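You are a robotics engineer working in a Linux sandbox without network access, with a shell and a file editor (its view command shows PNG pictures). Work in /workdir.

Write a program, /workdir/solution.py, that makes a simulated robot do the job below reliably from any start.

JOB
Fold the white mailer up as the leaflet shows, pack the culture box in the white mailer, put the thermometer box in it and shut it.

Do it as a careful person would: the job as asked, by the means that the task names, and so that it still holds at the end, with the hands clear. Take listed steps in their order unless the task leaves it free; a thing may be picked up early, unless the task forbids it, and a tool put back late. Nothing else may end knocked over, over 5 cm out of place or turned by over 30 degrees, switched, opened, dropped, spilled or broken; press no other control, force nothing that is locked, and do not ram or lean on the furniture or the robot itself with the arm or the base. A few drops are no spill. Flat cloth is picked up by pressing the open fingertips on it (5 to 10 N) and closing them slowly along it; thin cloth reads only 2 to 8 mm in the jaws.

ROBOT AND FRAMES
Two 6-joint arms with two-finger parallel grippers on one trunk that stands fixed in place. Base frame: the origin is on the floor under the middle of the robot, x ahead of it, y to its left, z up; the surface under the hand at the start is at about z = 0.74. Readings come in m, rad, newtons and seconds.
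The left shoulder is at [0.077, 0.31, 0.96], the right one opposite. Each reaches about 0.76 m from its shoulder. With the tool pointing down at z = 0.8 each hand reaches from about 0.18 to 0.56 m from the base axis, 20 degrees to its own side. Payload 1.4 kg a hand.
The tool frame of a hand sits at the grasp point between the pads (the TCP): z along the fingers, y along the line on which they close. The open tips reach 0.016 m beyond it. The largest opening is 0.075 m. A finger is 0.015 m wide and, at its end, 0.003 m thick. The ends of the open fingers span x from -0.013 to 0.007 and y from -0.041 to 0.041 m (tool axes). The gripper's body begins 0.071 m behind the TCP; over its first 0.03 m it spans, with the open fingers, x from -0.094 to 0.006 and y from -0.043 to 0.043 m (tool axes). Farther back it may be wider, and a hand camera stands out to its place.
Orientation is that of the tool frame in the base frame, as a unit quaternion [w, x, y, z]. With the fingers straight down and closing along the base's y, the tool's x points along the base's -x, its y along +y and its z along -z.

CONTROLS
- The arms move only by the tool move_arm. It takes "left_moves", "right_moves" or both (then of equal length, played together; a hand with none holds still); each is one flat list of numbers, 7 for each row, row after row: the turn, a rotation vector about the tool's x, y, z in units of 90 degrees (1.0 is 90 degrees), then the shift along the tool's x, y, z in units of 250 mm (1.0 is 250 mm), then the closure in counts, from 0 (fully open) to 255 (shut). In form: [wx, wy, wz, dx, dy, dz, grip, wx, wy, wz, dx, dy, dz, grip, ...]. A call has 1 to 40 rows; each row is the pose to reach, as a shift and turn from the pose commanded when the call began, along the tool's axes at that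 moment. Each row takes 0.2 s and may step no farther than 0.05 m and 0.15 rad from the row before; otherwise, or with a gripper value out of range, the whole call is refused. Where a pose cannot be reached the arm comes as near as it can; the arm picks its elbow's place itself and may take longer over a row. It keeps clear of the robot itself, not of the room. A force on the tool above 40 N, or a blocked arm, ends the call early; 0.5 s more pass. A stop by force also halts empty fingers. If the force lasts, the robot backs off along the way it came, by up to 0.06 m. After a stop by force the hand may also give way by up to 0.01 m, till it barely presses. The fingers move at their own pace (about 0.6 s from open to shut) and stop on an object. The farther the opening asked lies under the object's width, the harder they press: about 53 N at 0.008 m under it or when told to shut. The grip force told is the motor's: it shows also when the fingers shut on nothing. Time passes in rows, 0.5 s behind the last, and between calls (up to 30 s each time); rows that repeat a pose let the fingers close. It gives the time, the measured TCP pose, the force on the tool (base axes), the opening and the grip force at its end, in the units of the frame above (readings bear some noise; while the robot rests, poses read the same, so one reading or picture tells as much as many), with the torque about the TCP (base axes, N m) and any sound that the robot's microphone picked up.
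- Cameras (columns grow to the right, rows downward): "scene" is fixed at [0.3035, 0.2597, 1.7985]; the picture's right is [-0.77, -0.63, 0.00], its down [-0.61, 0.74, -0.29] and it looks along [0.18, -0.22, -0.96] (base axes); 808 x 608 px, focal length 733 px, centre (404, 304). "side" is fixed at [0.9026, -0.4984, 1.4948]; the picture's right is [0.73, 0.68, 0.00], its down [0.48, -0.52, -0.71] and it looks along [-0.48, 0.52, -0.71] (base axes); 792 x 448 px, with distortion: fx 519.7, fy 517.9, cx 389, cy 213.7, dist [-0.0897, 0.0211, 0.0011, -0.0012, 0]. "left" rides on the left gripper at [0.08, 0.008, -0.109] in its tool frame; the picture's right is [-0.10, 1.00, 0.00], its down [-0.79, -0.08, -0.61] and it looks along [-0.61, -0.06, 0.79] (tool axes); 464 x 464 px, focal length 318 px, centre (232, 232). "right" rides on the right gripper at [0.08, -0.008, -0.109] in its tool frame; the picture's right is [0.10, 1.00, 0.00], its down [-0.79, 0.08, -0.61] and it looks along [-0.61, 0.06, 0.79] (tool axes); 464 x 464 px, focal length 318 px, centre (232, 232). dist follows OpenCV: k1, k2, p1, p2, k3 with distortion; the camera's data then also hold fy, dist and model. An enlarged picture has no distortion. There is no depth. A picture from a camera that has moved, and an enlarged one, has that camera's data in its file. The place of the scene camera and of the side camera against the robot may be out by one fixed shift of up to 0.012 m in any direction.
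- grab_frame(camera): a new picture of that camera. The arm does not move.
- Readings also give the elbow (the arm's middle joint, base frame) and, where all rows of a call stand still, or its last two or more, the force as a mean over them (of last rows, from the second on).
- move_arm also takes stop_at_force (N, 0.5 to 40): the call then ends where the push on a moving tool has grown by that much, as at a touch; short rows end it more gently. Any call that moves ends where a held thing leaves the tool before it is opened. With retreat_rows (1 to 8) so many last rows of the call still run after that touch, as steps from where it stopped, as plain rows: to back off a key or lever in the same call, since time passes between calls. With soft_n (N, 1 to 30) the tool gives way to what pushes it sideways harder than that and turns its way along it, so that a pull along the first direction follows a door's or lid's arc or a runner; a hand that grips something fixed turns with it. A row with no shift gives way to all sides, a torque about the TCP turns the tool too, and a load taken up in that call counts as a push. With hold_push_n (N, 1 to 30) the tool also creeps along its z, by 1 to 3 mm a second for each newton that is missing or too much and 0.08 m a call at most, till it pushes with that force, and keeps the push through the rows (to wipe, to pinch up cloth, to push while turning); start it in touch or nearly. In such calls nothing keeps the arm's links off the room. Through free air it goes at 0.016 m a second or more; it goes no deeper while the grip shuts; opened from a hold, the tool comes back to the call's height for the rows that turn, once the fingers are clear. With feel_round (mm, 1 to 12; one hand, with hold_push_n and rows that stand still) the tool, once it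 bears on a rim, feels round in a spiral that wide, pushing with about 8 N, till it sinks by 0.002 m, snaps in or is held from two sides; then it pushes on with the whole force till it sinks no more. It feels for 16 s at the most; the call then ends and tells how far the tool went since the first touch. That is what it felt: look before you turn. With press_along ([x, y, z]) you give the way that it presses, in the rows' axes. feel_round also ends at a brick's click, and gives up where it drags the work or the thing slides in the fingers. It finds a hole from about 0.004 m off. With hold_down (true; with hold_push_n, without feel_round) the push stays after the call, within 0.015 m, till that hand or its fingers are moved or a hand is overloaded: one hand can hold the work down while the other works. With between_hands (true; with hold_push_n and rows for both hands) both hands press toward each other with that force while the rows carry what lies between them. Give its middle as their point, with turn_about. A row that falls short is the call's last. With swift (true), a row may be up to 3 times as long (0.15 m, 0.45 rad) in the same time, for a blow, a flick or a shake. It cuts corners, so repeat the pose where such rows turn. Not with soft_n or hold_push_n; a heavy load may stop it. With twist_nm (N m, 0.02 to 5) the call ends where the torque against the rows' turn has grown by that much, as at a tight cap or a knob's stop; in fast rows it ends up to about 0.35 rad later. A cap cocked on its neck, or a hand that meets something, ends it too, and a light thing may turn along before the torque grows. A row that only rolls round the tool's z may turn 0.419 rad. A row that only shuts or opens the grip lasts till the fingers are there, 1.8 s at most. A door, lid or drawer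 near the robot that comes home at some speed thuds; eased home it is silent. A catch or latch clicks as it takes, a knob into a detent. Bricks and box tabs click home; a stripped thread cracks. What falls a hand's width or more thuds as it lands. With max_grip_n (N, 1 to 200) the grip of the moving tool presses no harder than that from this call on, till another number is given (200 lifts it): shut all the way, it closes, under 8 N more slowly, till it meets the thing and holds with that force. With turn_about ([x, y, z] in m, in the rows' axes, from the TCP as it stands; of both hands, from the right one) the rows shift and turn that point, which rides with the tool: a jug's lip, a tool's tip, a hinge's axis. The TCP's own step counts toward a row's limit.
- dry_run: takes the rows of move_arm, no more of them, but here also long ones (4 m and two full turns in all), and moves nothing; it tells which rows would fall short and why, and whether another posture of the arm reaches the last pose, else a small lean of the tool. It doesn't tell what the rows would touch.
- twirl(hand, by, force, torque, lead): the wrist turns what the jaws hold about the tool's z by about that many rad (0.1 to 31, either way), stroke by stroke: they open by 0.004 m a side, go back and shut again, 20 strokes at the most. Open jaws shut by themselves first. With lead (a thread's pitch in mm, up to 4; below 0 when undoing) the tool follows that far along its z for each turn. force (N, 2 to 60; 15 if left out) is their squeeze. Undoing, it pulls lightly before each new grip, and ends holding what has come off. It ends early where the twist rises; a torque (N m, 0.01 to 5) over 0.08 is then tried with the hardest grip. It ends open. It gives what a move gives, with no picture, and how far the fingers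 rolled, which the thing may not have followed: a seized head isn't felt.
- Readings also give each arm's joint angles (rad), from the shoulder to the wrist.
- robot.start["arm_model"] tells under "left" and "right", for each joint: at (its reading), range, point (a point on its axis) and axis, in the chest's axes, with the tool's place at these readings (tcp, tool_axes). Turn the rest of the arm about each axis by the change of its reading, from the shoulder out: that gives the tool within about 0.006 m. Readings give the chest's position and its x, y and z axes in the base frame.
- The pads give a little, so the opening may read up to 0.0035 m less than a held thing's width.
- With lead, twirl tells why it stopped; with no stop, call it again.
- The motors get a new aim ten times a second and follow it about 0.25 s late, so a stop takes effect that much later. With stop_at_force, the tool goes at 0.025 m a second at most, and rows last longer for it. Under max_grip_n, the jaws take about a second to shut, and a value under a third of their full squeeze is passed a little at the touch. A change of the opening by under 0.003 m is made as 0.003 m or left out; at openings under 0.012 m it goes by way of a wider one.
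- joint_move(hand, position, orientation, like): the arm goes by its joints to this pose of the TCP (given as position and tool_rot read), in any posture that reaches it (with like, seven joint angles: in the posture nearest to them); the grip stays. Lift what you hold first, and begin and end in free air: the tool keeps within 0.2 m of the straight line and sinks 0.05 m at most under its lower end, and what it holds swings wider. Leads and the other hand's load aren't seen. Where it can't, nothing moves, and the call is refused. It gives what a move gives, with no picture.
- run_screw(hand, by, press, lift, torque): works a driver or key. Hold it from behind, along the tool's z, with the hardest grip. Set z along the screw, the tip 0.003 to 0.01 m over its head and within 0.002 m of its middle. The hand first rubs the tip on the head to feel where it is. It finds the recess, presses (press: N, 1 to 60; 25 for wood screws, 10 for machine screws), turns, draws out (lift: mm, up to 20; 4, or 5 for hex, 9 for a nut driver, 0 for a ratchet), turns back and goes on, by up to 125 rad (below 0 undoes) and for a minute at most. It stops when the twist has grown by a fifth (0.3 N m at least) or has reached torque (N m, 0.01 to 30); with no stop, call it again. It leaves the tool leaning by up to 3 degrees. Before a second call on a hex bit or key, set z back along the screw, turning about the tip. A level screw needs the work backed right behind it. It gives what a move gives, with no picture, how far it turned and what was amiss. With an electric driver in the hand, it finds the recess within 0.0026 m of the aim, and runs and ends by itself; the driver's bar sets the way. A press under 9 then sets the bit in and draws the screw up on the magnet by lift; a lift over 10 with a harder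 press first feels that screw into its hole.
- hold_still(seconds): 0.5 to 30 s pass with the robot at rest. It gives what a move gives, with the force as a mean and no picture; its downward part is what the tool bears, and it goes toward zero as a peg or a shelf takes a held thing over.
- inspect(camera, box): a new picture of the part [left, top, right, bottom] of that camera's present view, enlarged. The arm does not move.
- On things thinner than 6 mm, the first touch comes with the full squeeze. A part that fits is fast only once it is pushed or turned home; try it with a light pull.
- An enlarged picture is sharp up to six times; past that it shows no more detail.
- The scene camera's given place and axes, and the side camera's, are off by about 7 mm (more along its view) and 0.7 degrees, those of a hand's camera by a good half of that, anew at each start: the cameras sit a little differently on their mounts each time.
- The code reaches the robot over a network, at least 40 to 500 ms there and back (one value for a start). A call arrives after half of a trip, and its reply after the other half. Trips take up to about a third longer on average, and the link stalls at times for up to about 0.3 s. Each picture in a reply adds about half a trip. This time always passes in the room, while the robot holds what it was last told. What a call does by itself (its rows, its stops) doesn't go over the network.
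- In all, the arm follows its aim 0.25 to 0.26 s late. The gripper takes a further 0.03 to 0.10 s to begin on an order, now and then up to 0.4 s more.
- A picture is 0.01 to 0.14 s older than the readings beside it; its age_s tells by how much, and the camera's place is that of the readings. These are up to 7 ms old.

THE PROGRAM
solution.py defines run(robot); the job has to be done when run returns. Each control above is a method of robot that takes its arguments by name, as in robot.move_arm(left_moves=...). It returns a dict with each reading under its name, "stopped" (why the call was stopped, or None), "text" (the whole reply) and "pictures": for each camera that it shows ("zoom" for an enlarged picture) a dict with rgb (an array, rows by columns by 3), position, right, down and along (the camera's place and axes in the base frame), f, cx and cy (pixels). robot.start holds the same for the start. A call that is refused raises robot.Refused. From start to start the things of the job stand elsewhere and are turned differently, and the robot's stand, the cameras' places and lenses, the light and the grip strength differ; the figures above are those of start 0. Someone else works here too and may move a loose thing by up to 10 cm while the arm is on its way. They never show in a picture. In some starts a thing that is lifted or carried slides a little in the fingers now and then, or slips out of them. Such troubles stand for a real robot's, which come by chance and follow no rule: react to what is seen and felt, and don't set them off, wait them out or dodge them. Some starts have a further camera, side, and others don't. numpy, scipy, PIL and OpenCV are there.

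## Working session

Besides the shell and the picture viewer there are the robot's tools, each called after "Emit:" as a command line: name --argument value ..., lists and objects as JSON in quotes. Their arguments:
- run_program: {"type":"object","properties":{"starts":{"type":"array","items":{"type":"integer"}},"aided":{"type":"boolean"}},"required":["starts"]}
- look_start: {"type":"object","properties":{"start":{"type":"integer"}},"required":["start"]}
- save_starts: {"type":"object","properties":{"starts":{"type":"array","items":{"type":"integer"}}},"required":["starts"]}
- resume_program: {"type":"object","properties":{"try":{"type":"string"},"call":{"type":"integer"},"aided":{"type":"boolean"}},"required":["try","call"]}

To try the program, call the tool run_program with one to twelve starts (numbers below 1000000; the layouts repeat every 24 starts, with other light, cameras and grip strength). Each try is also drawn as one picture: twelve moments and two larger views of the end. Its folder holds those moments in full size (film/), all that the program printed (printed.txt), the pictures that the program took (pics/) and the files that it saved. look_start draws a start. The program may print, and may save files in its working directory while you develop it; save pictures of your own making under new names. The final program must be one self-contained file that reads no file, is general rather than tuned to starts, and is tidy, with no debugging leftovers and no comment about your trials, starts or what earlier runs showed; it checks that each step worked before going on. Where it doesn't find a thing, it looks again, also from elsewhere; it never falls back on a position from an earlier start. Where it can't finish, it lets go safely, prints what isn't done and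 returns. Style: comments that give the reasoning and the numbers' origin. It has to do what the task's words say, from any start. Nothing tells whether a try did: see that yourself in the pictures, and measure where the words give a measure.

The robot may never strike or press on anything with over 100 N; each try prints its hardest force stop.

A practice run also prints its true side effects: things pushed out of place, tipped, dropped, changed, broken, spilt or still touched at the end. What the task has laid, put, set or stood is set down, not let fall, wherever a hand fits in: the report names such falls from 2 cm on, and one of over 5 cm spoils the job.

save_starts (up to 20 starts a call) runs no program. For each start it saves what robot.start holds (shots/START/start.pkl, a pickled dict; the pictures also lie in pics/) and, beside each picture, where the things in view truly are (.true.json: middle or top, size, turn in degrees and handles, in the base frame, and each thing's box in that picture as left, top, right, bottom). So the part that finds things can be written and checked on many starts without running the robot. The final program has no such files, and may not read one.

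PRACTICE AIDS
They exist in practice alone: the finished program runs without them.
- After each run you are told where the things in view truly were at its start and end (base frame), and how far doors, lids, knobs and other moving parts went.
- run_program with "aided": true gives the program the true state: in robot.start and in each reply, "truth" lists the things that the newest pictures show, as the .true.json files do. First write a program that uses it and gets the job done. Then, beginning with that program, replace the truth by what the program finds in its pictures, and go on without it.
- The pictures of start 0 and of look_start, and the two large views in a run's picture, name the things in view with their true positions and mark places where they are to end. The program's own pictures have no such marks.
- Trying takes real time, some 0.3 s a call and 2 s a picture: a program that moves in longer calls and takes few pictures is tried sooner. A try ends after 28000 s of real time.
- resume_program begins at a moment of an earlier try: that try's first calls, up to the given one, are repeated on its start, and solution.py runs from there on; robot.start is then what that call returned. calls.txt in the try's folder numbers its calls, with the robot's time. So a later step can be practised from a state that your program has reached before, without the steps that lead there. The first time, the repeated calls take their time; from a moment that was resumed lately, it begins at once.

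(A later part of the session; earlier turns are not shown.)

```bash
cd /workdir && wc -l src/*.py && cat solution.py
```

```text
   139 src/a_base.py
   133 src/b_model.py
   224 src/c_see.py
   154 src/c_shape.py
   137 src/c_things.py
    85 src/clear.py
   339 src/d_rig.py
    45 src/dev.py
    41 src/dev0.py
   161 src/e_survey.py
   226 src/f_moves.py
   245 src/g_fold.py
    99 src/h_lid.py
    96 src/i_plan.py
   233 src/j_pack.py
   106 src/k_push.py
    13 src/kin0.py
   150 src/l_job.py
   115 src/plan.py
    10 src/t_blank.py
    22 src/t_cal.py
    32 src/t_cal2.py
    57 src/t_fing.py
     9 src/t_fr.py
    17 src/t_fr2.py
    18 src/t_grip.py
    12 src/t_kin.py
    15 src/t_shape.py
     5 src/t_util.py
   146 src/x.py
  3084 total
import sys; sys.path.insert(0,'/workdir/src')
from x import *
class Y(X):
    def latch_side(j,side):
        tab(j,'over',side); super().latch_side(side)
    def rep(j,h,label):
        if label in('pinched','slid'): tab(j,label,SIDE_OF[h])
    def right_back(j):
        if not j.__dict__.get('ck'): j.ck=1; dev.save(j,'held')
        super().right_back(); print(j.ang('back wall','lid','right lid wing'))
def run(robot):
    j=load(robot,'085','ears',Y); stages(j,'ears','sides')
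```

```bash
cd /workdir && cat src/g_fold.py
```

```text
from f_moves import *


def onward(keys, rest):
    """The keys of an arc that still lie ahead of a crease at rest (degrees)."""
    return [key for key in keys if key[0] > rest + 4]


# A side flap's three creases (outer wall, wall top, inner wall) in the states that it comes to rest in.
SIDE_CREASES = ("outer", "top", "inner")
CRACKED, SPRUNG, STANDING, LATCHED = (0, 0, 13), (50, 42, 66), (88, 70, 108), (90, 80, 99)


class Folder(Mover):
    """Steps 2 to 5 of the leaflet. A crease springs back to a good half of the angle that it
    was folded to, so whatever is to stand upright is folded over to about 160 degrees."""

    def on_front(self, side, gap=0):
        """Fingers astride the front wall: low, or higher up once the wrist would meet the folded tuck."""
        x, z, lean = (58, 46, 43) if self.degrees("tuck") > 30 else (48, 22, 33)
        return self.at(side, (x, -61.5 - gap / 15, z), (lean, 0, -90), gap)

    def hold_front(self, side, push=PRESS):
        hand = HAND_AT[side]
        self.travel(side, self.backed(self.on_front(side, 36), 75))
        self.arrive(hand, self.on_front(side, 36), step=0.016)
        self.go(hand, self.on_front(side), rest=2)
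        need(0.0005 < self.arms[hand].opening < 0.012 or self.fake, "the %s hand has missed the front wall" % hand)
        # The light mailer has gone along to where the fingers met.
        self.base = self.base @ pose(None, (self.tip_at(hand)[1] + FRONT_Y) * EY)
        self.go(hand, self.on_front(side).pushing(push))
        self.rep(hand, "holding")
        self.expect("front", side, 90, self.give["front"])

    def leave_front(self, side):
        self.go(HAND_AT[side], self.arms[HAND_AT[side]].goal.pushing(0), self.on_front(side, 24))
        self.leave(side, 75)

    def raise_front(self):
        if self.degrees("front") < 10:
            self.crack(1, (70, -51), (0, -1), 73.7, 18, -90, 42)
            self.expect("front", 1, 20)
            self.look(("front", 0, 45))
            need(self.degrees("front") >= 10, "the front wall's crease has not broken")
        self.hold(-1, (35, 30, 3), (35, -5, 0))
        rest = self.degrees("front")
        low, high = (26, 40, -90), (24, 35, -90)
        keys = [(rest, (55, -135, -17), low, 75, 0), (rest + 2, (55, -115, -11), low, 75, (0, 2, 0.5))] + onward(
            [(35, (55, -107, -14), low, 75, (0, 2, 2)), (55, (55, -106, -7), low, 75, (0, 1, 3.5)),
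             (75, (55, -112, -1), low, 75, 4.5), (100, (55, -113, -2), high, 75, 5), (130, (55, -113, -2), high, 75, 5),
             (145, (55, -113, -1), high, 75, 9), (162, (55, -114, -1), high, 75, 20)], rest)
        aims = self.arc(1, "front", ["front"], keys, 1)
        self.travel(1, aims[0].shifted(0.05 * EZ))
        self.go("right", aims[0])
        self.sweep(1, aims)
        keys = [keys[-1], (140, (55, -113, -1), high, 75, 3), (90, (55, -113, -4), high, 75, 0),
                (75, (55, -150, -8), high, 75, 0)]
        self.go("right", *self.arc(1, "front", ["front"], keys, 1), step=0.02, rest=0)
        self.expect("front", 1, 86)
        self.leave(1, 20)
        self.leave(-1)

    def on_wing(self, back, wing, gap, push=0, out=0, swivel=None):
        """The right hand astride the right wing, its lower fingertip under the wing's root or out mm farther out."""
        angles = {**self.angles, "back": np.radians(back), ("wing", 1): np.radians(wing)}
        poses = panel_poses(np.eye(4), angles)
        lid, flap = poses["lid"][:3, :3], poses["wing", 1]
        # To stay within the wrist's range, the hand swivels on the wing as the lid rises.
        swivel = swivel or 20 - back / 2
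        aim = self.at(1, 1000 * apply(flap, [0.102, 0.19, 0]) + out * lid[:, 0], flap[:3, :3] @ attitude(1, 90, swivel, swivel),
                      gap, -1, push * lid[:, 2])
        aim.angles, aim.axes = angles, self.base[:3, :3] @ lid
        return aim

    def lift_lid(self):
        """The back wall has no free edge, so its crease is broken by lifting the lid, and that by a wing."""
        if self.degrees("wing") < 11:
            self.crack(1, (79, 197), (1, 0), 67.5, 39, 0, 40)
            self.expect("wing", 1, 20)
            self.look((("wing", 1), 0, 45))
            need(self.degrees("wing") >= 11, "the wing's crease has not broken")
        self.hold(-1, (40, -18, 3), (20, 0, -90))
        # With the wing under 35 degrees, the hand's body would lie on the table.
        rest, wing = max(0, self.degrees("back")), max(35, self.degrees("wing"))
        entry = self.on_wing(rest, 35, 50 + wing - 35, out=60).shifted(-0.002 * EZ)
        self.travel(1, entry.shifted(0.06 * EZ))
        self.arrive("right", entry)
        # Between fingers 8 mm apart the wing can swivel, but it cannot fold up and slip away.
        self.go("right", self.on_wing(rest, wing, 36), self.on_wing(rest + 2, wing, 8), step=0.006)
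        self.expect("back", 1, 38)
        # The crease gives at about 20 degrees and 3 N; beyond 80 degrees the lid would meet the left hand.
        self.sweep(1, [self.on_wing(a, np.interp(a - rest, (0, 35), (wing, 20)), 8, np.interp(a, (0, 15, 25, 40), (0.3, 3, 3, 2)))
                       for a in np.linspace(rest + 2, 78, int((78 - rest) / 7) + 1)], 3)
        self.go("right", self.on_wing(66, 20, 8), self.on_wing(52, 20, 8), self.on_wing(36, 20, 24), step=0.02, rest=0)
        self.leave(1, 70)
        self.leave(-1)

    def raise_back(self):
        """On the floor, the hand that holds the mailer would be in the lid's way; it presses on a side flap."""
        self.hold(-1, (196, -10, 3), (25, 20, 60), 50)
        keys = [(min(36, self.degrees("back") - 4), (84, 183, -14), (76, 13, 18), 0, 0),
                (55, (78, 174, -9), (78, 3, 35), 0, 1.6), (70, (74, 164, -6), (72, -7, 55), 0, 2),
                (82, (72, 158, -5), (69, -10, 58), 0, 2.2), (110, (68, 146, -5), (52, -28, 60), 0, 2.8),
                (135, (66, 121, -3), (36, -30, 60), 0, 4.5), (145, (66, 120, -3), (32, -30, 60), 0, 16),
                (160, (66, 120, -2), (28, -30, 60), 0, 24)]
        aims = self.arc(1, "back", ["back"], keys)
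        self.travel(1, self.backed(aims[0], 90))
        self.go("right", aims[0])
        self.sweep(1, aims, 5)
        # Held for a while, a crease sets a few degrees more.
        self.go("right", self.arms["right"].goal, rest=15)
        keys = [keys[-1], keys[-3][:4] + (2,), keys[-4][:4] + (1,), (95, (76, 150, -6), (62, -15, 60), 0, 0),
                (86, (110, 150, -10), (60, -3, 50), 0, 0), (82, (180, 150, -14), (50, 15, 30), 0, 0)]
        self.go("right", *self.arc(1, "back", ["back"], keys), step=0.02, rest=0)
        self.expect("back", 1, 82)
        self.leave(1, 30)
        self.leave(-1)

    def fold_ear(self, side, ear):
        way = 1 if ear == "back ear" else -1
        postures = {-1: [(25, 45, -80), (38, 22, -84), (45, 14, -86), (46, 8, -86), (45, 2, -88), (41, -5, -94)],
                    1: [(58, 0, -4), (60, -2, -8), (60, 8, -10), (60, 29, -7), (43, 62, -32), (51, 65, -30)]}[way]
        keys = [(a, (x, 84 * way, -6), posture, 0, push) for a, x, posture, push in zip(
            (min(self.degrees(ear, side), 0) - 12, 10, 50, 90, 130, 166 + 3 * way), (152, 146, 145, 145, 145, 145), postures,
            (0, 0.8, 1.3, 1.6, 1.7, 2))]
        aims = self.arc(side, ear, [ear], keys)
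        self.travel(side, self.backed(aims[0], 35).shifted(0.025 * EZ))
        self.go(HAND_AT[side], aims[0])
        self.sweep(side, aims, 2)
        back = [keys[-1], keys[-2][:4] + (0.7,), keys[-3][:4] + (0,), (60,) + keys[2][1:4] + (0,)]
        self.go(HAND_AT[side], *self.arc(side, ear, [ear], back), step=0.02, rest=0)
        self.expect(ear, side, 85)
        self.leave(side, 50)

    def loose_ears(self, side):
        return [ear for ear in ("front ear", "back ear") if self.degrees(ear, side) < 66]

    def fold_ears(self, side):
        self.hold_front(-side)
        for ear in self.loose_ears(side):
            self.fold_ear(side, ear)
        self.leave_front(-side)

    def right_back(self):
        """Stand the back wall up again, and straighten the wing by which it was lifted. Leaning out, the wall
        lifts its ears under the wall top's crease; bent, the wing stands in the rising side flap's way."""
        rest, wing = self.degrees("back"), self.degrees("wing")
        upright = 88.5 - self.degrees("lid") / 2
        aims = [self.on_wing(*key, swivel=-38) for key in [
            (rest, wing, 0), (upright, 5, 0, 0.5), (upright, -13, 0), (upright, -3, 0)]]
        start, end = (Aim(aim.t, 0.05) for aim in (aims[0], aims[-1]))
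        self.travel(1, self.backed(start, 75))
        self.go("right", start, step=0.016, rest=0)
        self.go("right", *aims[:3], rest=5)
        self.go("right", aims[3], rest=2)
        self.go("right", end)
        self.expect("back", 1, 88)
        self.expect("wing", 1, 0)
        self.leave(1, 70)

    def expect_side(self, side, state, give=LOOSE):
        for crease, degrees in zip(SIDE_CREASES, state):
            self.expect(crease, side, degrees, give)

    def latched(self, side):
        return self.give["outer", side] == FIRM and self.degrees("outer", side) > 45

    def look_at_side(self, side):
        states = [] if self.latched(side) else [CRACKED, SPRUNG, STANDING]
        self.look(guesses=[{(crease, side): v for crease, v in zip(SIDE_CREASES, state)} for state in states])

    def fold_side(self, side):
        """Lift a side flap and fold it over the ears, till its two walls lie between the fingers."""
        hand = HAND_AT[side]
        flat_still = self.degrees("outer", side) < 25
        if flat_still and self.degrees("inner", side) < 6:
            self.crack(side, (167, -5), (1, 0), 68, 24, 0, 33)
            self.expect("inner", side, CRACKED[2])
            self.look((("inner", side), 0, 40))
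            need(self.degrees("inner", side) >= 6, "the side flap's crease has not broken")
        self.hold_front(-side)
        if not self.latched(1):
            self.right_back()
        self.clicks = 0
        low, near, far = (54, 16, 0), (185, -18, -1), (215, -18, -1)
        over = ((88, 92, 38), far, (28, 62, 0), 56, 2.2)
        if flat_still:
            entry = self.at(side, (255, -15, 7), low)
            self.travel(side, entry.shifted(0.06 * EZ))
            self.go(hand, entry, self.at(side, (226, -15, 6), low), step=0.008)
            # The first crease to yield takes all the bend; pushed near the inner crease, that is the top one.
            keys = [((0, 0, 14), (219, -16, -6), low, 0, 0.3), ((15, 10, 30), far, (52, 19, 0), 0, 1),
                    ((50, 8, 26), (205, -18, -1), (47, 23, 0), 0, 1.2), ((86, 8, 25), near, (42, 28, 0), 0, 2),
                    ((90, 16, 27), near, (40, 30, 0), 20, (1, 0, 6)), ((90, 45, 27), near, (36, 37, 0), 48, (1.5, 0, 7.5)),
                    ((90, 70, 27), near, (32, 45, 0), 48, (2, 0, 9)), ((90, 92, 27), near, (29, 52, 0), 48, (3, 0, 10)),
                    ((89, 92, 31), (195, -18, -1), (29, 54, 0), 50, 4), over]
        else:
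            # It has been folded before: the lower finger stands it up, and the upper one comes down on it.
            keys = [((angle, 0, 0), (152, -18, depth), posture, gap, push) for angle, depth, posture, gap, push in [
                (40, -14, (62, 15, 0), 70, 0), (55, -4, (60, 16, 0), 66, 0.5), (90, -1, (55, 20, 0), 40, 2.5)]]
            aims = self.arc(side, "outer", SIDE_CREASES, keys, -1)
            self.travel(side, self.backed(aims[0], 50))
            self.go(hand, *aims)
            keys = [((90, 50, 55), near, (53, 20, 0), 26, (1.5, 0, 3)), ((90, 75, 50), near, (36, 37, 0), 40, (2, 0, 5)), over]
        self.sweep(side, self.arc(side, "inner", SIDE_CREASES, keys, 1), 2)
        self.expect_side(side, STANDING)
        self.arms[hand].grip_limit = 25
        keys = [over, ((89, 92, 55), far, (27, 74, 0), 39, 1), ((89, 92, 70), far, (26, 90, 0), 24, 0)]
        self.go(hand, *self.arc(side, "inner", SIDE_CREASES, keys, 1), step=0.008)
        need(self.arms[hand].opening < 0.036, "the side flap has not folded in between the fingers")
        self.latch_side(side)
        self.travel(side, self.aside(side, self.arms[hand].goal), self.ready(side))
        self.leave_front(-side)

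    def latch_side(self, side):
        """A hard pinch drags the tabs over the floor to their slots; a lighter one, slid down, makes them click in."""
        hand = HAND_AT[side]
        arm = self.arms[hand]
        shut = self.at(side, (100, -18, 25), (26, 90, 0))
        for depth, squeeze, push in ((0, 10, 13), (0.004, 24, 25), (0.008, 16, 20)):
            if self.clicks < 2:
                aim = shut.shifted(-depth * EZ)
                arm.grip_limit = 200
                self.go(hand, aim.pushing(3 * EZ), rest=4)
                self.rep(hand, "pinched")
                arm.grip_limit = squeeze
                self.go(hand, aim, rest=3)
                self.go(hand, aim.shifted(-0.004 * EZ).pushing(-push * EZ), step=0.008)
                self.rep(hand, "slid")
                self.go(hand, aim.shifted(-0.004 * EZ), rest=0)
        arm.grip_limit = 200
        self.go(hand, Aim(arm.goal.t, 0.03), rest=1)
        self.go(hand, arm.goal.shifted(0.068 * EZ), step=0.02, rest=0)
        if self.clicks == 1:
            aim = self.at(side, (98, -8, 67), (12, 30, -90))
            self.travel(side, self.backed(aim, 25))
            self.go(hand, self.backed(aim, 6), aim)
            for force in (10, 25):
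                if self.clicks < 2:
                    self.go(hand, aim.pushing(-force * EZ))
            self.go(hand, aim, self.backed(aim, 30), rest=0)
        if self.clicks >= 2:
            self.expect_side(side, LATCHED, FIRM)
            for ear in ("front ear", "back ear"):
                self.expect(ear, side, 90, FIRM)
```

```bash
cd /workdir && cat src/f_moves.py src/h_lid.py
```

```text
from e_survey import *


# ------------------------------------------------------ moves at the mailer
# Places are given in mm in the mailer's frame and for its right half (x > 0), which
# the right hand serves; with side = -1 they are mirrored for the left hand.
HAND_AT = {1: "right", -1: "left"}
SIDE_OF = {"right": 1, "left": -1}
PRESS = (0, 0, -20)
# How far a crease may be off its expected angle (rad): unbroken or latched, and once worked on.
FIRM, LOOSE = 0.01, 0.1


def attitude(side, lean, bearing, roll):
    """Tool axes in the mailer's frame, from degrees. The hand leans towards its own side
    (bearing 0) or the front (90); its camera faces the front (roll 0) or the middle (90)."""
    lean, bearing, roll = np.radians([lean, bearing, roll])
    axis = [np.sin(bearing), side * np.cos(bearing), 0]
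    return turn(axis, lean) @ turn(EZ, -side * roll) @ frame(-EZ, -EY)


def tipping(angle):
    """The floor's front raised about the back wall's crease."""
    return about(FRONT_Y * EY, -EX, angle)


def levelled(base):
    """Where the floor comes to lie when it is pressed down."""
    base = base @ tipping(-np.arcsin(base[2, 1]))
    return pose(turn(EZ, np.arctan2(base[1, 0], base[0, 0])), [*base[:2, 3], TABLE])


def of(panel, side):
    """The name of a panel on one side."""
    return panel if panel in PANELS else (panel, side)


class Mover(Survey):
    """Keeps track of the mailer's place and creases, and moves the hands in its frame."""

    def __init__(self, robot):
        super().__init__(robot)
        self.angles = dict.fromkeys(CREASES, 0.0)
        self.give = dict.fromkeys(CREASES, FIRM)

    def degrees(self, crease, side=1):
        return np.degrees(self.angles[of(crease, side)])

    def expect(self, crease, side, degrees, give=LOOSE):
        self.angles[of(crease, side)], self.give[of(crease, side)] = np.radians(degrees), give

    def pictures(self):
        """The mailer as the scene camera and both hands see it."""
        corners = np.concatenate(panel_corners(self.base, self.angles))
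        return [self.scene_picture(corners, 25)] + [self.hand_picture(hand) for hand in HANDS]

    def look(self, *searches, guesses=(), tips=()):
        """Measure the mailer anew, with both hands clear of it. Each search is (crease, least,
        most degrees) for a crease that has been worked on, and each guess gives the degrees of
        several creases that might have come to rest so; the rest is followed up from where it was.
        tips are degrees by which a lid that lies on the table might have tipped the floor up."""
        for hand, arm in self.arms.items():
            if arm.jolted:
                self.take_over(hand)
        for crease in [search[0] for search in searches] + [crease for guess in guesses for crease in guess]:
            self.give[crease] = LOOSE
        # A wall that is up but not yet latched sags whenever it is jogged.
        sags = [(wall, self.degrees(wall) - 27, min(96, self.degrees(wall) + 12)) for wall in ("back", "front")
                if self.give[wall] == LOOSE and self.degrees(wall) > 40 and wall not in [s[0] for s in searches]]

        def fitted():
            pics = self.pictures()
            starts = [self.angles] + [{**self.angles, **{c: np.radians(v) for c, v in g.items()}} for g in guesses]
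            starts = [(self.base, start) for start in starts] + [
                (self.base @ tipping(a), {**self.angles, "back": a}) for a in np.radians(tips)]
            best = max((fit_shape(pics, *start, self.give, (20, 12, 6, 3, 3)) for start in starts), key=lambda fit: fit.score)
            for search in sags + list(searches):
                best = best.searched(self.give, *search)
            return best

        shape = fitted()
        if shape.share() < 0.65:
            self.base = find_mailer(self.scene_picture(), self.base, self.angles, 45)
            shape = max(shape, fitted(), key=lambda fit: fit.share())
        self.base = levelled(shape.base)
        need(shape.share() > 0.45, "the mailer does not look as it should")
        self.angles.update({crease: a for crease, a in shape.angles.items() if self.give[crease] == LOOSE})
        return shape

    def at(self, side, point, posture, gap=0, finger=0, push=(0, 0, 0)):
        """An aim with a fingertip at point. finger 0 is the middle between the tips, 1 the
        finger that is nearer the mailer's middle at roll 0, and -1 the other."""
        mirror = np.array([side, 1, 1])
        r = attitude(side, *posture) if np.ndim(posture) == 1 else posture
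        y = side * finger * 0.522 * gap / 1000
        tip = mirror * np.asarray(point, float) / 1000
        return Aim(self.base @ pose(r, tip - r @ [0, y, TIP_Z]), gap / 1000, self.base[:3, :3] @ (mirror * push), y)

    def tip_at(self, hand):
        """Where the fingertip that a hand works with is, in the mailer's frame (m)."""
        return apply(inv(self.base), self.arms[hand].tip())

    def arc(self, side, panel, creases, keys, finger=0):
        """Aims that keep a fingertip behind a panel while creases fold.

        Each key is (angle, place, posture, opening, push), with place and push as they would be
        in the flat blank; a push of one number is square to the panel.
        """
        keys = np.array([np.hstack([*key[1:4], key[4] * (1 if np.ndim(key[4]) else EZ), key[0]]) for key in keys], float)
        mirror, aims = np.array([side, 1, 1]), []
        for a, b in zip(keys, keys[1:]):
            n = int(np.abs(b - a)[10:].sum() / 8) + 1
            for k in (a + (b - a) * i / n for i in range(bool(aims), n + 1)):
                angles = {**self.angles, **{of(crease, side): np.radians(v) for crease, v in zip(creases, k[10:])}}
                t = panel_poses(np.eye(4), angles)[of(panel, side)]
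                aims.append(self.at(side, 1000 * mirror * apply(t, mirror * k[:3] / 1000), k[3:6], k[6], finger,
                                    mirror * (t[:3, :3] @ (mirror * k[7:10]))))
                aims[-1].angles, aims[-1].axes = angles, self.base[:3, :3] @ t[:3, :3]
        return aims

    def sweep(self, side, aims, most=6, backer=None):
        """Push along an arc. The arm gives 5 mm for each newton, so after every few aims the
        push is corrected, by most newtons at most, for what the fingertip lags behind; while
        it lags by over 5 mm, the arc waits for it. A backer is a hand that holds the work and
        has to push back as hard."""
        hand, extra = HAND_AT[side], np.zeros(3)
        arm = self.arms[hand]
        holding = self.arms[backer].goal if backer else None
        for k in list(range(0, len(aims), 2)) + [len(aims) - 1]:
            part = aims[k:k + 2]
            axes = part[-1].axes
            for _ in range(3):
                paths = {hand: through(arm.goal, [aim.pushing(aim.push + aim.axes @ extra) for aim in part])}
                if backer:
                    paths[backer] = [holding.pushing(holding.push - aim.push * [0.8, 0.8, 0]) for aim in paths[hand]]
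                self.follow(**paths)
                self.trace(hand, axes)
                spent = np.linalg.norm(extra) > 0.95 * most
                extra += 0.6 * axes.T @ arm.shortfall()
                extra *= min(1, most / (np.linalg.norm(extra) + 1e-9))
                lag = axes[:, 2] @ arm.miss()
                if lag < 0.005 or spent:
                    break
                part = part[-1:]
            need(lag < 0.028, "the %s hand is held up" % hand)

    def ready(self, side):
        """Where a hand waits: beside the mailer, clear of all its flaps."""
        return self.at(side, (240, -45, 170), (45, 10, -10), 75)

    def travel(self, side, *aims):
        """Through free air by way of these aims."""
        hand, path = HAND_AT[side], []
        for aim in aims:
            path += self.swing(hand, aim, path[-1] if path else None)
        self.follow(0, **{hand: path})

    def backed(self, aim, by):
        """An aim drawn back along its fingers."""
        return aim.shifted(-by / 1000 * aim.t[:3, 2])

    def hold(self, side, point, posture, height=80):
        """Press a flat panel to the table."""
        hand, aim = HAND_AT[side], self.at(side, point, posture)
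        self.travel(side, self.aside(side, self.backed(aim, height)), self.backed(aim, height))
        self.go(hand, self.backed(aim, 12), step=0.02, rest=0)
        self.go(hand, aim, aim.pushing(PRESS), step=0.007)
        # A call is stopped at 40 N; short of that, the harder the better.
        self.go(hand, aim.pushing(PRESS - np.clip(32 - self.reply[hand + "_force"][2], -8, 15) * EZ))

    def leave(self, side, height=80):
        """Draw a hand back along its fingers and take it aside."""
        hand = HAND_AT[side]
        aim = self.arms[hand].goal.pushing(0)
        self.go(hand, aim, self.backed(aim, height), step=0.02, rest=0)
        self.travel(side, self.aside(side, self.arms[hand].goal), self.ready(side))

    def aside(self, side, aim):
        """An aim moved up and out of the mailer, where the hand can turn without meeting the lid."""
        x, y, z = 1000 * apply(inv(self.base), aim.tip())
        aim = aim.shifted(self.base[:3, :3] @ [side * max(0, 150 - side * x), 0, max(0, 110 - z)] / 1000)
        while self.margin(side, aim) < min(0.08, self.margin(side, self.ready(side)) - 0.01):
            aim = aim.towards(self.ready(side), 0.15)
        return aim

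    def margin(self, side, aim):
        return self.arms[HAND_AT[side]].motor_angles(aim.t)[1]

    def crack(self, side, point, outward, span, lean, roll, to=40):
        """Break a crease of the flat blank with one hand.

        Nothing fits under flat board. So one fingertip presses at point, just inside the
        crease, and the other closes on the flap's edge. The hand then rolls about the first
        tip, and the second pad lifts the edge by friction.
        """
        hand = HAND_AT[side]
        arm = self.arms[hand]
        outward = np.array([side * outward[0], outward[1], 0])
        upright = attitude(side, lean, 90 * abs(outward[0]), roll)
        finger = -side * np.sign(upright[:, 1] @ outward)

        def pinch(degrees, gap, squeeze=0, push=(0, 0, -22)):
            rolled = turn(np.cross(outward, EZ), np.radians(degrees)) @ upright
            aim = self.at(side, (*point, 3), rolled, gap, finger, push)
            aim.gap -= squeeze / 1000
            return aim

        # Rolled by -3.5 degrees, the outer tip is down on the table, 3 mm under the inner one.
        start = pinch(-3.5, 75).pushing(0)
        self.travel(side, start.shifted(0.07 * EZ))
        self.arrive(hand, start.shifted(0.01 * EZ), step=0.02)
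        self.go(hand, start, pinch(-3.5, 75, push=(0, 0, -8)), step=0.005)
        # The edge takes about 2.5 N to lift and the inner tip slips at 11 N (friction is 0.5).
        arm.grip_limit = 9
        gap = span / 1.044 - 1.5
        self.go(hand, pinch(-3.5, gap, push=(0, 0, -8)), rest=3)
        self.go(hand, pinch(-3.5, gap), pinch(-3.5, gap, 12), rest=2)
        gap = 1000 * arm.opening
        # The edge comes 3 mm nearer to the inner tip as it rises, and that tip slips into the crease.
        self.go(hand, pinch(-3.5, gap, 12), pinch(3, gap, 12), step=0.002, rest=0)
        self.go(hand, pinch(to, gap - 3, 17), step=0.008)
        self.rep(hand, "rolled")
        arm.grip_limit = 200
        self.go(hand, pinch(to, 75), pinch(to, 75).pushing(0), pinch(to / 2, 75).shifted(0.04 * EZ),
                start.shifted(0.08 * EZ), step=0.016, rest=0)
        self.travel(side, self.ready(side))
from g_fold import *


class Closer(Folder):
    """Steps 6 and 7 of the leaflet."""

    def fold_tuck(self):
        """The left hand clamps lid and back wall at their crease; the right one bends the tuck."""
        posture = (73, 0, -90)
        around = self.at(-1, (77, 56, 101), posture, 44)
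        self.travel(-1, self.backed(around, 90))
        self.arrive("left", around, step=0.016)
        self.go("left", self.at(-1, (77, 61.5, 101), posture), rest=3)
        need(0.0005 < self.arms["left"].opening < 0.012 or self.fake, "the left hand has missed the lid")
        self.base = self.base @ pose(None, (self.tip_at("left")[1] - FRONT_Y) * EY)
        self.expect("lid", 1, 0)
        rest = self.degrees("tuck")
        place, posture = (-12, 291, -4), (42, 0, -90)
        keys = [(rest - 22, place, (55, 6, -90), 0, 0), (rest, place, (55, 6, -90), 0, 1)] + onward(
            [(18, place, (54, 14, -90), 0, 5), (30, place, (52, 14, -90), 12, 5), (55, place, (46, 0, -90), 48, 5),
             (90, (-12, 288, -2), posture, 58, 5), (122, (-12, 284, -1), posture, 50, 5)], rest)
        aims = self.arc(1, "tuck", ["tuck"], keys, 1)
        self.travel(1, aims[0].shifted(self.base[:3, :3] @ (0.14, 0, 0.01)))
        self.go("right", aims[0], step=0.02, rest=0)
        self.sweep(1, aims, 4, "left")
        keys = [keys[-1], keys[-2][:4] + (1.5,), (55, (-12, 288, -8), (46, 0, -90), 50, 0)]
        self.follow(0, right=through(self.arms["right"].goal, self.arc(1, "tuck", ["tuck"], keys, 1), 0.016),
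                    left=[self.arms["left"].goal.pushing(0)])
        self.expect("tuck", 1, 66)
        self.leave(1, 20)
        self.go("left", around, rest=1)
        self.leave(-1, 90)

    def fold_wing(self, side):
        """One finger pushes a wing in; then the hand pinches it flat against the lid."""
        hand, posture = HAND_AT[side], (70, 0, -90)
        self.hold_front(-side)
        rest = self.degrees("wing", side)
        keys = [(rest - 22, (130, 164, -3), posture, 75, 0), (rest, (129, 164, -3), posture, 75, 1.5)] + onward(
            [(60, (127, 164, -2), posture, 75, 3.5), (100, (126, 164, -1), posture, 60, 4),
             (125, (123, 164, 0), posture, 34, 2), (150, (120, 164, 0), posture, 21, 0)], rest)
        aims = self.arc(side, "wing", ["wing"], keys, 1)
        self.travel(side, self.backed(aims[0], 50))
        self.go(hand, aims[0])
        self.sweep(side, aims, 2)
        self.go(hand, self.at(side, (66, 58, 104), posture), rest=3)
        keys = [(172, (120, 164, 0), posture, 9, 0), (125, (123, 164, 0), posture, 40, 0),
                (95, (126, 164, -2), posture, 56, 0), (70, (126, 164, -12), posture, 62, 0)]
        self.go(hand, *self.arc(side, "wing", ["wing"], keys, 1), step=0.016, rest=0)
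        self.expect("wing", side, 90)
        self.leave(side, 40)
        self.leave_front(-side)

    def over_corner(self, lid, along, tuck=None, down=0, bend=0, push=0, lift=0, tilt=0):
        """The right hand's rear fingertip on the lid, along mm from its hinge, and the front one
        on the tuck, down mm from its crease; without tuck, the fingers are open. push and bend
        are the two tips' forces, square to the board."""
        angles = {**self.angles, "lid": np.radians(lid), **({"tuck": np.radians(tuck)} if tuck else {})}
        poses = panel_poses(np.eye(4), angles)
        rear = 1000 * apply(poses["lid"], np.array([-5, 124.5 + along, -lift]) / 1000)
        span = turn(EX, np.radians(tilt)) @ (-78.3 * EY)
        if tuck:
            span = 1000 * apply(poses["tuck"], np.array([-5, 244.1 + down, 0]) / 1000) - rear
        posture = turn(EX, np.arctan2(-span[2], -span[1])) @ attitude(1, 27, 0, -90)
        force = push * poses["lid"][:3, 2] + bend * poses["tuck"][:3, 2]
        aim = self.at(1, rear, posture, np.linalg.norm(span) / 1.044, -1, force)
        aim.angles, aim.axes = angles, self.base[:3, :3] @ poses["lid"][:3, :3]
        return aim

    def shut_lid(self):
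        """The tuck clears the front wall only when bent past square, so the right hand pinches
        it round the lid's edge till it is inside. The left hand holds the mailer down."""
        brace = self.at(-1, (101, -3, 67), (29, 0, 35))
        self.travel(-1, self.backed(brace, 50))
        self.arrive("left", self.backed(brace, 8))
        self.go("left", brace, brace.pushing(self.base[:3, :3] @ (3.5, 0, -24)), step=0.008)
        lid, tuck = min(self.degrees("lid"), 40), self.degrees("tuck")
        start = self.over_corner(lid, 96, lift=10, tilt=min(0, 20 - lid) * 0.7)
        self.travel(1, self.backed(start, 70))
        self.go("right", start)
        self.sweep(1, [self.over_corner(a, 96, push=min(2.2, 0.12 * (a - lid)), tilt=min(0, 20 - a) * 0.7)
                       for a in np.linspace(lid, 40, int((40 - lid) / 8) + 1)], 1.5)
        self.arms["right"].grip_limit = 14
        self.sweep(1, [self.over_corner(*key) for key in [
            (40, 94, tuck - 12, 38, 0, 1.5), (40, 92, tuck, 38, 0.5, 1), (40, 90, max(tuck, 82), 38, 2, 0.2),
            (41, 88, max(tuck, 95), 38, 3.2, 0.4), (42, 86, 106, 38, 4.2, 1), (46, 86, 114, 37, 5, 1.8),
            (53, 86, 114, 37, 5, 2.2), (59, 86, 114, 36, 5, 2.4), (64, 86, 113, 35, 5, 2.4), (69, 87, 110, 33, 4.8, 2.4)]], 3)
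        self.peek("tuck in")
        self.arms["right"].grip_limit = 200
        self.expect("tuck", 1, 96)
        self.sweep(1, [self.over_corner(70, 90, 90, 22, 0, 2.5)] + [
            self.over_corner(a, along, push=push) for a, along, push in [(72, 94, 3), (78, 98, 3.5), (84, 100, 4), (90, 102, 5)]], 4)
        self.go("right", self.over_corner(90, 102, push=10))
        self.rep("right", "pressed")
        self.go("right", self.over_corner(90, 102), self.over_corner(90, 102, lift=25), step=0.006)
        self.expect("lid", 1, 90)
        self.expect("tuck", 1, 90)
        self.leave(1, 40)
        self.leave(-1, 40)
```

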